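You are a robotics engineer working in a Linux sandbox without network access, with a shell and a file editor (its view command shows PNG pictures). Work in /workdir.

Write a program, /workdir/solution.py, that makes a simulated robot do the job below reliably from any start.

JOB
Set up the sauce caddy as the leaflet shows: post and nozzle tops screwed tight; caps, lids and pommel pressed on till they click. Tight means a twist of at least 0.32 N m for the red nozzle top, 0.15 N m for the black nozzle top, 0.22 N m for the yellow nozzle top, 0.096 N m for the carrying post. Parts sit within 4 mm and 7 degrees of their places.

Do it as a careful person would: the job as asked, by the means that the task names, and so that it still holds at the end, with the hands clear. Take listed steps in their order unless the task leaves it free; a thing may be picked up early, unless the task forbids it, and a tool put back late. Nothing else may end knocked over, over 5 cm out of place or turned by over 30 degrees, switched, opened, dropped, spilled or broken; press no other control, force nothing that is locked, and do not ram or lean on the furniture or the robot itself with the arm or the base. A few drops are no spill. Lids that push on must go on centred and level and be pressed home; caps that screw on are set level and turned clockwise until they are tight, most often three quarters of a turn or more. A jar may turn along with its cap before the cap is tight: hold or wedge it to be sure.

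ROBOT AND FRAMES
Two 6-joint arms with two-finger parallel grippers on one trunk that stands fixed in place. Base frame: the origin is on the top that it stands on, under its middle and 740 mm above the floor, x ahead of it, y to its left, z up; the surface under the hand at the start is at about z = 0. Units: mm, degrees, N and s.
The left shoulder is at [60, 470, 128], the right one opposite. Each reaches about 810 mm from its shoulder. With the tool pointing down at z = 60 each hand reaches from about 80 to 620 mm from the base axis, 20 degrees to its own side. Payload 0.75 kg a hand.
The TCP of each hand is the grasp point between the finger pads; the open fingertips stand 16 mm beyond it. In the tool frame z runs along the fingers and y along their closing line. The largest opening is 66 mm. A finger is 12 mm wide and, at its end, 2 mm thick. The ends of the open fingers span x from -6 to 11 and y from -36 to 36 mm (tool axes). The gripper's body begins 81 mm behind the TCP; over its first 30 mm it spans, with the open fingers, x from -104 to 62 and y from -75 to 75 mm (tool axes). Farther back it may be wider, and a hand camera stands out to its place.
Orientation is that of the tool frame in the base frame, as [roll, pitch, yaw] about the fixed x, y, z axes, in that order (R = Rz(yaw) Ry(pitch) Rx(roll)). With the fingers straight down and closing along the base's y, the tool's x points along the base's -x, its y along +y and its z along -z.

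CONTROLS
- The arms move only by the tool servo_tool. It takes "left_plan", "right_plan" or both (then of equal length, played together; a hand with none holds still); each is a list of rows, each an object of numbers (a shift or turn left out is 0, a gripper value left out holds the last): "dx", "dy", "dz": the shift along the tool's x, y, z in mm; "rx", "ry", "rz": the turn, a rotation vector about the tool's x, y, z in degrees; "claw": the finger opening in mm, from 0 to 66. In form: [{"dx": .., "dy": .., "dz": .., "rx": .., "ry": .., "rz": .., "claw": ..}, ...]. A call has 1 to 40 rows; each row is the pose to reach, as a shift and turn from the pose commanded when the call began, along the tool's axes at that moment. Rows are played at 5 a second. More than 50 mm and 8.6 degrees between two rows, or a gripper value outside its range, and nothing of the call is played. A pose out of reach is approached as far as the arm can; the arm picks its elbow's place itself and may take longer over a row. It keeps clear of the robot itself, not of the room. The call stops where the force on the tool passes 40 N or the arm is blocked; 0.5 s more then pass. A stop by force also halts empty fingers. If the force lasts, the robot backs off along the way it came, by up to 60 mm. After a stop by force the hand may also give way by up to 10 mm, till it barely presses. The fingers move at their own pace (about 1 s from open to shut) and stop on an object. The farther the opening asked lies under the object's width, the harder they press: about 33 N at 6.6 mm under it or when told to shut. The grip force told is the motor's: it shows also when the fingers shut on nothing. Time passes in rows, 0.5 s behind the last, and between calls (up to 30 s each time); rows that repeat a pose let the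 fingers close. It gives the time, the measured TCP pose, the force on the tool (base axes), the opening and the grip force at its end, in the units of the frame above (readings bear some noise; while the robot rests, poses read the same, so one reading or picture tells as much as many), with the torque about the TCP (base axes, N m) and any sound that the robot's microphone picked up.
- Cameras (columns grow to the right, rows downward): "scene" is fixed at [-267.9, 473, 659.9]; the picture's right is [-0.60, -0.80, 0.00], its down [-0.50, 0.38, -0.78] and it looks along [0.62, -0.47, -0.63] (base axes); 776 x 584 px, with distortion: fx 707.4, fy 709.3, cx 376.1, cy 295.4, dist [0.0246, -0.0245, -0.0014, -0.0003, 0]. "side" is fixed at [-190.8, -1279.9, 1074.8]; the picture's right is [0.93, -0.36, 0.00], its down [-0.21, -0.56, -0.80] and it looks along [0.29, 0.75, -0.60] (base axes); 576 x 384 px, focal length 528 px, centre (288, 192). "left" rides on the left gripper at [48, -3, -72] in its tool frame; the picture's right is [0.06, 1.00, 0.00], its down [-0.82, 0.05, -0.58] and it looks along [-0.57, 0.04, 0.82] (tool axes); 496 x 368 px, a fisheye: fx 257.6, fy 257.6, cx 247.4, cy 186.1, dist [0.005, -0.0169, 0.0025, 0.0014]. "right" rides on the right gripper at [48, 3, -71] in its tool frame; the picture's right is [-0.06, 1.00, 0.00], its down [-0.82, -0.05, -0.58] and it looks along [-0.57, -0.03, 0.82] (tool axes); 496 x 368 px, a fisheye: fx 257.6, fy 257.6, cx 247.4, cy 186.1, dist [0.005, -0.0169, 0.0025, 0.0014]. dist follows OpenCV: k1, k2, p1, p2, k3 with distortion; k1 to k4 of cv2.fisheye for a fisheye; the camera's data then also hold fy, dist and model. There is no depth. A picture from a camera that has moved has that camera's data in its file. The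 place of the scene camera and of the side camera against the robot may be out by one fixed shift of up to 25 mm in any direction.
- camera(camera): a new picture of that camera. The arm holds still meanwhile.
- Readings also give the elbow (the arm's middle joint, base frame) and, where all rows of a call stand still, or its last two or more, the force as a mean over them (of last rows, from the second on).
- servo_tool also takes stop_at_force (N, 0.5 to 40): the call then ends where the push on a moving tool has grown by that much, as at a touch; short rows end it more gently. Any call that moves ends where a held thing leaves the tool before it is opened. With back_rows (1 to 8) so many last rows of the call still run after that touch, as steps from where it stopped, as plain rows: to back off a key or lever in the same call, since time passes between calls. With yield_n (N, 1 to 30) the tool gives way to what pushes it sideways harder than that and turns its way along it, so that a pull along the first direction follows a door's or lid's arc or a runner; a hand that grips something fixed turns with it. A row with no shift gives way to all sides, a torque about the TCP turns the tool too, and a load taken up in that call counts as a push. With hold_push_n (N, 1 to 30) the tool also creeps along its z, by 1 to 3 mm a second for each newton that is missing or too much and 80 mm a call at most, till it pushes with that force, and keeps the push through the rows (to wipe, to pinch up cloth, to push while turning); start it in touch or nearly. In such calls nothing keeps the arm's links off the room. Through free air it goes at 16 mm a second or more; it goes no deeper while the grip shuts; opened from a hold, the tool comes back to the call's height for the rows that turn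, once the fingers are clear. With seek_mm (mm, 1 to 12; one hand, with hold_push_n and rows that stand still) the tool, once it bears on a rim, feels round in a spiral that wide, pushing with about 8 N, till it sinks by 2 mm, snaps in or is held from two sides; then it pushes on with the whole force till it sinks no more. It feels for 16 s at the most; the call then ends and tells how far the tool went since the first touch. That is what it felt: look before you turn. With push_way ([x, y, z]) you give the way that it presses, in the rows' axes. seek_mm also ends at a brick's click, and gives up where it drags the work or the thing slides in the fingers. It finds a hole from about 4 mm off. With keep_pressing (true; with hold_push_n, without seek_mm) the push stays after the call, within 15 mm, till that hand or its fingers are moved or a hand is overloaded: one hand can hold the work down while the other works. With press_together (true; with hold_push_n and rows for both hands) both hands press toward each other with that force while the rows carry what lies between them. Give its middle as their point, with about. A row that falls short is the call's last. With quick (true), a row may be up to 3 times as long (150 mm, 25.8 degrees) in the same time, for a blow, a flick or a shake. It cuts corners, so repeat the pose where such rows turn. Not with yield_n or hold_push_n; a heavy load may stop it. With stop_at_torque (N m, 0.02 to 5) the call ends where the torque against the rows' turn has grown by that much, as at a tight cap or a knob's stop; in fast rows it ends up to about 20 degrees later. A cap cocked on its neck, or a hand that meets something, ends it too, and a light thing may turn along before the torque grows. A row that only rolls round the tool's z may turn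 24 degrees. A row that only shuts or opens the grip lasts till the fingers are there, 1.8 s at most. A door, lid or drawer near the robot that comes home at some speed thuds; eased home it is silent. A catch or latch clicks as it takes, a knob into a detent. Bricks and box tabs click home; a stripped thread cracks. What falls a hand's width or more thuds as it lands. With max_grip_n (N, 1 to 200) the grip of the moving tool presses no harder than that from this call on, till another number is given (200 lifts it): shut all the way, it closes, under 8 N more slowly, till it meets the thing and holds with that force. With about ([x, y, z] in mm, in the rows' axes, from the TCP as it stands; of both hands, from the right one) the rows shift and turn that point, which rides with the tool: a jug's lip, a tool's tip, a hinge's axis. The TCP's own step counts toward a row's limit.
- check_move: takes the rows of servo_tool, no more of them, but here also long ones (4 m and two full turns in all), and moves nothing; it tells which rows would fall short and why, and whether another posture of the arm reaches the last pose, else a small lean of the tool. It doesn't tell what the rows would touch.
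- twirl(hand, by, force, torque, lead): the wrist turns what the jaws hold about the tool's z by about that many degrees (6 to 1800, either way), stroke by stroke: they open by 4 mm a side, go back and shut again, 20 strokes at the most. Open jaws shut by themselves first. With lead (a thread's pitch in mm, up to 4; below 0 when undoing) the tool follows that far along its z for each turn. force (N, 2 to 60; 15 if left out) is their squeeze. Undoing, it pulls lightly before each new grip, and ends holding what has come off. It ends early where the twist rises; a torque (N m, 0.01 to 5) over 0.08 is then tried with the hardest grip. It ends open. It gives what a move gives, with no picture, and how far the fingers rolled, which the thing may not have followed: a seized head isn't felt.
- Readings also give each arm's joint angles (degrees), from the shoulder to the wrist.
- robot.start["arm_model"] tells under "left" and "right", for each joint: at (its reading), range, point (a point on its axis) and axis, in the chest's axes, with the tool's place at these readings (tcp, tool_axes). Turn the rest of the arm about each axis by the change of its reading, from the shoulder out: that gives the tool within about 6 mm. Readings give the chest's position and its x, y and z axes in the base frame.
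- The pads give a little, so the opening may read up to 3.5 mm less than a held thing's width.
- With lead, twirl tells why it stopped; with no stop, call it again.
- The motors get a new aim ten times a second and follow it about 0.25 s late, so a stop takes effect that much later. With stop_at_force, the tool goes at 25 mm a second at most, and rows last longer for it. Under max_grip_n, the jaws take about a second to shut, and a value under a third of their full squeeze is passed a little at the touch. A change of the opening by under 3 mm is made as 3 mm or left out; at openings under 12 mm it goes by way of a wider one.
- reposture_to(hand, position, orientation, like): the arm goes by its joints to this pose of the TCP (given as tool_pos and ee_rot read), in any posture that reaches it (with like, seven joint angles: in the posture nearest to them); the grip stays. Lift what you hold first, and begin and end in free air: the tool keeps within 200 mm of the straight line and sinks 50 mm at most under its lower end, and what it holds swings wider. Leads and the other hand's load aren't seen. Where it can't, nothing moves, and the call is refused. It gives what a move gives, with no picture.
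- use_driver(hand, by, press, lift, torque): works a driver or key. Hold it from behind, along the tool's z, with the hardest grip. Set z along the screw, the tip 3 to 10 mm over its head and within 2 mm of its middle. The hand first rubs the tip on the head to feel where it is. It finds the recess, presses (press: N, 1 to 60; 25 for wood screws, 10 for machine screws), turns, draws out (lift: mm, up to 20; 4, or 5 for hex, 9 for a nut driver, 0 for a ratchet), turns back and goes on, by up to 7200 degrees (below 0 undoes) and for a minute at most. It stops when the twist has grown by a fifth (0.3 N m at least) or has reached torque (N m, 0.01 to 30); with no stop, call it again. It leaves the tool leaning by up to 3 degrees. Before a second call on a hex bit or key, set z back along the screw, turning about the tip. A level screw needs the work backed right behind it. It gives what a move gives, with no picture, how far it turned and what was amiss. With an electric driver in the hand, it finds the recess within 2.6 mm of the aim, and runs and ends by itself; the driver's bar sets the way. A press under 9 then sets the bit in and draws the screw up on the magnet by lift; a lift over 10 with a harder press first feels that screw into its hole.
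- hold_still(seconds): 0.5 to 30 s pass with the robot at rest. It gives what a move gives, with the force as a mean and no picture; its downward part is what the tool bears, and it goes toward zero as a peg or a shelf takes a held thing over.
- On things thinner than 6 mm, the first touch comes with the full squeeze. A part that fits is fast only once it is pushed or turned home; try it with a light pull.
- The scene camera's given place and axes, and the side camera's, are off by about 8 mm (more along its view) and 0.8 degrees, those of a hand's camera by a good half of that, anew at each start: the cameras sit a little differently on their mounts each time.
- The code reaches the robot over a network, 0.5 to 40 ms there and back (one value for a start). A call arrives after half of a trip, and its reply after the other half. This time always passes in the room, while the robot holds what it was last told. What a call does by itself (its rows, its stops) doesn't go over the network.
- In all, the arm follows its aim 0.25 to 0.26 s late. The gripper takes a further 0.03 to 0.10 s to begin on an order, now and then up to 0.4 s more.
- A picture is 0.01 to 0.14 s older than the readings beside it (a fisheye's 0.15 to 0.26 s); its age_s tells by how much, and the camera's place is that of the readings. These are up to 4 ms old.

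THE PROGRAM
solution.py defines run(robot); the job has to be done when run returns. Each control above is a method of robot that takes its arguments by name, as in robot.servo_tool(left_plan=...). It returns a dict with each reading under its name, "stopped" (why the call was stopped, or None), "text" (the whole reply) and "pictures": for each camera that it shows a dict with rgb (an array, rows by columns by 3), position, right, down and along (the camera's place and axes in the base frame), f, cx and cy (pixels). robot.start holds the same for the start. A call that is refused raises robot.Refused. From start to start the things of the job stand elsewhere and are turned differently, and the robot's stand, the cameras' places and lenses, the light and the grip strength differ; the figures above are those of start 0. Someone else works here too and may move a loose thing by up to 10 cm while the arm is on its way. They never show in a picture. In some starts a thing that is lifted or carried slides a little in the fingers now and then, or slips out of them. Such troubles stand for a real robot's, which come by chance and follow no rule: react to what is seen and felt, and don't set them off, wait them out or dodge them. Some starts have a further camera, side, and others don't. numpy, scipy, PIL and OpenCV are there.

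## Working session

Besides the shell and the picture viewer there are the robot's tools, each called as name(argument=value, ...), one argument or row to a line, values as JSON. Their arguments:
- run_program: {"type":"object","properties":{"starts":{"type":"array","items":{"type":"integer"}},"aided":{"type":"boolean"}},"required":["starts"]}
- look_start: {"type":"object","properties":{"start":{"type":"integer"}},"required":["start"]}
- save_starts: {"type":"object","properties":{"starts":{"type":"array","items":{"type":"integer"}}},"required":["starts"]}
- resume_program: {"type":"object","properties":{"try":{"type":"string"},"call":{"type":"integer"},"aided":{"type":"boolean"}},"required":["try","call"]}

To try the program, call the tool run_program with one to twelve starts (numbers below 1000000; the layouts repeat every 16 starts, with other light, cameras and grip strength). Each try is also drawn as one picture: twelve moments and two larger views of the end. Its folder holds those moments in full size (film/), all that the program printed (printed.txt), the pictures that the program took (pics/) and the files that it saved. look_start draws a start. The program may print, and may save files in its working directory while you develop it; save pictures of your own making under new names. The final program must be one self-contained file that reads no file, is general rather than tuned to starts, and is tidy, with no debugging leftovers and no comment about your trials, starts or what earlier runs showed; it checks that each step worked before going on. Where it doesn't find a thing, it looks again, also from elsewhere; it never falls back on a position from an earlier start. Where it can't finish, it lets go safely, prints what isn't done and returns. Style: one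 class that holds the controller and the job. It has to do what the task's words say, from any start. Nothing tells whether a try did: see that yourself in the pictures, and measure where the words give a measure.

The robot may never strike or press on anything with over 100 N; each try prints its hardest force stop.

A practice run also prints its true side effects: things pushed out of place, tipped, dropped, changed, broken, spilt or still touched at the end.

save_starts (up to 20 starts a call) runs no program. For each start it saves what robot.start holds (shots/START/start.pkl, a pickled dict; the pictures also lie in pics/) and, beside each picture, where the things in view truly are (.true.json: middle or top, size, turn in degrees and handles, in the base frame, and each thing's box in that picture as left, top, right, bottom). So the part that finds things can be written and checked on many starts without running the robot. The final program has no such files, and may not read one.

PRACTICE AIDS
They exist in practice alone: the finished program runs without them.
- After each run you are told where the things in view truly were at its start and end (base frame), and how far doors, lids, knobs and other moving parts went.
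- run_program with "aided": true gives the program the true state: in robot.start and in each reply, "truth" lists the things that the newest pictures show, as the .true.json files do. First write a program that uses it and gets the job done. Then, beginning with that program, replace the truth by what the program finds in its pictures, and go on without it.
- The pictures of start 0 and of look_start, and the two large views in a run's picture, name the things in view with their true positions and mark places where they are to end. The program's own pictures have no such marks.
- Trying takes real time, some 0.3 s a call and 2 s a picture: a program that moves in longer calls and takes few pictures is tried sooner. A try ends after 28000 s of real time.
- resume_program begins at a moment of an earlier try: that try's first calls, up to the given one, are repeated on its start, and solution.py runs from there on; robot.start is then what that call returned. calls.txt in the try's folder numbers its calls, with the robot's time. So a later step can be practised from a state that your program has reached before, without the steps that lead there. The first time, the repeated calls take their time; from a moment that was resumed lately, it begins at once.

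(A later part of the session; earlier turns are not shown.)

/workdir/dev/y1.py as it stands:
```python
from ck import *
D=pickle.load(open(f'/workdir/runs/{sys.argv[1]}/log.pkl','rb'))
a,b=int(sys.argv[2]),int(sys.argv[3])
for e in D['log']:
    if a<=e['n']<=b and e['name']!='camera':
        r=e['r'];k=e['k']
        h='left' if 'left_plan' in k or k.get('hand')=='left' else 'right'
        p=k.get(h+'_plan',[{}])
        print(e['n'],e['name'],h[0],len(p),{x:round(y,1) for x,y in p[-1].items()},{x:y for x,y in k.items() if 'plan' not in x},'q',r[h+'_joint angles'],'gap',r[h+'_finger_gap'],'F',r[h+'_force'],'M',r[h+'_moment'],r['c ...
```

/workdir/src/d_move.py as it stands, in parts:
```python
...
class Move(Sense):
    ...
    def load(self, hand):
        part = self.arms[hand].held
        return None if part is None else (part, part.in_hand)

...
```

```bash
cd /workdir/dev; python y1.py 031_start0 346 360 | cut -c1-260; python - <<'E'
import pickle
D=pickle.load(open('/workdir/runs/031_start0/log.pkl','rb'))
for e in D['log']:
    if 346<=e['n']<=360 and e['name']!='camera': print(e['n'],e['r']['left_tool_pos'],e['r']['left_ee_rot'])
E
```

```text
346 servo_tool l 2 {'dx': 0.0, 'dy': 0.0, 'dz': 0.0, 'rx': 0.0, 'ry': 0.0, 'rz': 0.0} {'max_grip_n': 200} q [60.9, 45.9, 0.0, 35.7, 0.1, 98.5, 144.4] gap 38.2 F [-9.4, 18.5, 0.5] M [0.17, 0.25, -0.08] 465.5
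347 servo_tool l 1 {'dx': -4.4, 'dy': 2.0, 'dz': 20.5, 'rx': -1.7, 'ry': -2.3, 'rz': -0.2} {} q [61.0, 45.6, 0.0, 36.5, 0.0, 98.0, 144.4] gap 38.2 F [5.1, -12.0, 20.1] M [0.27, 0.17, -0.02] 466.2
348 servo_tool l 25 {'rz': 289.4} {'stop_at_torque': 0.15} q [61.4, 46.2, 0.0, 35.5, 0.1, 98.3, -25.6] gap 38.0 F [-8.2, 14.6, -0.5] M [-0.3, -0.16, 0.02] 470.7
349 servo_tool l 1 {'dx': -1.1, 'dy': 1.4, 'dz': -11.5, 'rx': -0.5, 'ry': -1.3, 'rz': -0.4} {} q [61.4, 46.2, 0.0, 33.9, 0.4, 99.2, -25.1] gap 38.0 F [-7.8, 15.7, -6.3] M [-0.18, -0.28, 0.01] 471.4
351 servo_tool l 2 {'dx': 0.0, 'dy': 0.0, 'dz': 0.0, 'rx': 0.0, 'ry': 0.0, 'rz': 0.0} {} q [61.4, 46.2, 0.0, 33.7, 0.5, 99.2, -25.1] gap 52.0 F [5.2, -11.5, 3.2] M [0.35, 0.03, 0.01] 472.6
352 servo_tool l 1 {'rz': 23.4} {} q [61.4, 46.2, 0.0, 34.3, 0.5, 98.7, -47.8] gap 52.0 F [8.3, -14.4, 4.0] M [0.23, 0.14, 0.02] 473.3
353 servo_tool l 1 {'dx': 4.7, 'dy': 4.4, 'dz': -0.4, 'rx': -0.2, 'ry': 0.2, 'rz': -1.2} {} q [61.0, 46.2, 0.0, 34.2, 0.2, 98.7, -48.0] gap 52.0 F [-1.9, 1.3, -2.1] M [-0.06, 0.08, -0.03] 474.0
354 servo_tool l 1 {'dx': 2.0, 'dy': -1.0, 'dz': 6.2, 'rx': 0.6, 'ry': 0.7, 'rz': 0.2} {} q [60.9, 46.2, 0.0, 34.7, 0.1, 98.7, -47.9] gap 52.0 F [0.5, -0.9, -0.4] M [-0.16, -0.11, 0.01] 474.7
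355 servo_tool l 1 {'dx': -1.6, 'dy': -3.1, 'dz': 2.2, 'rx': 0.2, 'ry': 0.3, 'rz': 0.7} {} q [60.9, 46.2, 0.0, 35.4, 0.1, 98.6, -48.2] gap 52.0 F [7.8, -14.5, 6.2] M [0.29, 0.15, 0.01] 475.4
356 servo_tool l 1 {'dx': -2.4, 'dy': 1.1, 'dz': -2.5, 'rx': -0.6, 'ry': -0.4, 'rz': 0.2} {} q [61.1, 46.2, 0.0, 34.4, -0.1, 98.9, -48.3] gap 52.0 F [-10.3, 18.6, -7.1] M [-0.38, -0.1, 0.02] 476.2
357 servo_tool l 2 {'dx': 0.0, 'dy': 0.0, 'dz': 0.0, 'rx': 0.0, 'ry': 0.0, 'rz': 0.0} {'max_grip_n': 200} q [61.1, 46.2, 0.0, 34.7, -0.2, 98.5, -48.4] gap 38.5 F [7.2, -12.1, 5.2] M [0.21, 0.26, -0.03] 477.3
358 servo_tool l 5 {'dx': 13.9, 'dy': -24.4, 'dz': -6.0, 'rx': -10.8, 'ry': -5.4, 'rz': -0.1} {} q [63.1, 27.2, 0.0, 68.8, -3.9, 72.2, -46.1] gap 37.7 F [9.8, -18.1, 2.8] M [0.25, 0.2, -0.06] 479.3
359 servo_tool l 2 {'dx': -1.5, 'dy': -26.5, 'dz': 17.1, 'rx': 2.6, 'ry': 0.3, 'rz': 0.3} {} q [63.1, 25.0, 0.0, 72.7, -4.0, 69.0, -45.8] gap 37.7 F [15.4, -19.3, 10.8] M [-0.19, -0.78, -0.05] 480.2
360 servo_tool l 2 {'dx': 2.6, 'dy': -4.6, 'dz': 0.2, 'rx': -2.1, 'ry': -1.0, 'rz': -0.1} {} q [63.3, 22.4, 0.0, 77.3, -4.6, 64.6, -44.9] gap 37.7 F [14.9, -17.5, 11.6] M [-0.13, -0.5, -0.07] 481.1
346 [329.2, -13.2, 137.8] [179.8, 0.1, -96.5]
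347 [328.1, -13.4, 136.9] [179.9, 0.1, -96.6]
348 [324.6, -17.4, 136.0] [-179.8, 0.1, 93.0]
349 [325.0, -18.9, 144.4] [-179.9, 0.9, 93.5]
351 [324.9, -19.1, 145.3] [-179.9, 1.0, 93.5]
352 [325.1, -19.5, 142.8] [179.7, 0.9, 70.8]
353 [328.9, -17.1, 142.8] [179.5, 0.7, 71.0]
354 [330.1, -15.5, 140.6] [179.8, 0.4, 71.3]
355 [329.4, -14.0, 137.3] [-179.8, 0.0, 71.0]
356 [328.8, -16.0, 141.7] [179.6, 0.2, 70.7]
357 [329.3, -16.9, 140.8] [179.3, 0.3, 70.5]
358 [310.7, 3.7, 140.9] [168.8, 5.4, 69.5]
359 [309.0, 8.6, 140.3] [167.7, 6.3, 69.5]
360 [306.0, 12.7, 140.1] [165.7, 7.7, 69.4]
```

```bash
cd /workdir; grep -rhi "sound\|click\|thud\|heard" runs/*/out.txt runs/*/printed.txt | cut -c1-250 | sort | uniq -c | sort -rn | head; python - <<'E'
import pickle
D=pickle.load(open('/workdir/runs/031_start0/log.pkl','rb'))
print(D['log'][0]['r'].keys())
D=pickle.load(open('/workdir/runs/016_start4/log.pkl','rb'))
ks=set()
for e in D['log']: ks|=set(e['r'])
print(ks)
E
cat dev/w6.py
```

```text
dict_keys(['stopped', 'text', 'clock', 'left_tool_pos', 'left_ee_rot', 'left_force', 'left_moment', 'left_finger_gap', 'left_grip_force', 'left_joint angles', 'left_elbow', 'right_tool_pos', 'right_ee_rot', 'right_force', 'right_moment', 'right_finger_gap', 'right_grip_force', 'right_joint angles', 'right_elbow', "right joints allow a turn about the tool's z of", 'chest position', 'chest axes', 'truth', 'pictures'])
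{'left_joint angles', 'right_elbow', 'left_moment', 'left_tool_pos', 'clock', 'chest position', 'right_tool_pos', 'taken', 'left_grip_force', 'strokes', 'right_mean force', 'right_moment', 'right_ee_rot', 'chest axes', 'left_finger_gap', 'left_ee_rot', "right joints allow a turn about the tool's z of", 'right_finger_gap', 'right_grip_force', 'text', 'left_force', 'fingers rolled', 'stopped', 'pictures', 'left_elbow', 'right_joint angles', 'right_force', 'left_mean force'}
from ck import *
import re,copy
R=pickle.load(open('/workdir/tmp/ba2.pkl','rb'));ims=[]
for st,(c,V) in zip((0,2,3,5,7,9,11,12),R):
    V={v.n:v for v in V}
    for l in open(f'/workdir/runs/025_start{st}/out.txt'):
        m=re.match(r'(\d+) (\w+ cap) (hover|grip)',l)
        if not m: continue
        v,p=V[int(m[1])],c.parts[m[2]];c.place_view(v);t=time.time()
        us=c.usable(v,p);s,f=c.search_near(p,[v],[us],p.frame,[EZ,*LYING[:6]],9)
        g=f@pose([0,0,18],about(EY,180));g,sh2=fit_part(p,g,[v],[us],[20,20,.15,.01,.01,30 if abs(g[2,2])<.7 else .01])
        op,sq,ra=near_end(f,v) if s>.3 else (0,0,0);op=0
        if sq>.2 or s<.8: print(st,m[0],'s %.2f'%s,'head %.0f z %.1f'%(np.degrees(np.arctan2(f[1,2],f[0,2])),f[2,2]),'square %.2f open %d ratio %.2f'%(sq,op,ra),'t %.2f'%(time.time()-t))
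        im=zoom(v,middle(p),40,3,bodies(p,f),4);cv2.putText(im,f'{st}:{v.n} {sq:.2f} {ra:.2f}',(3,15),0,.5,(0,0,255),1);ims.append(im)
show(ims,8)
```

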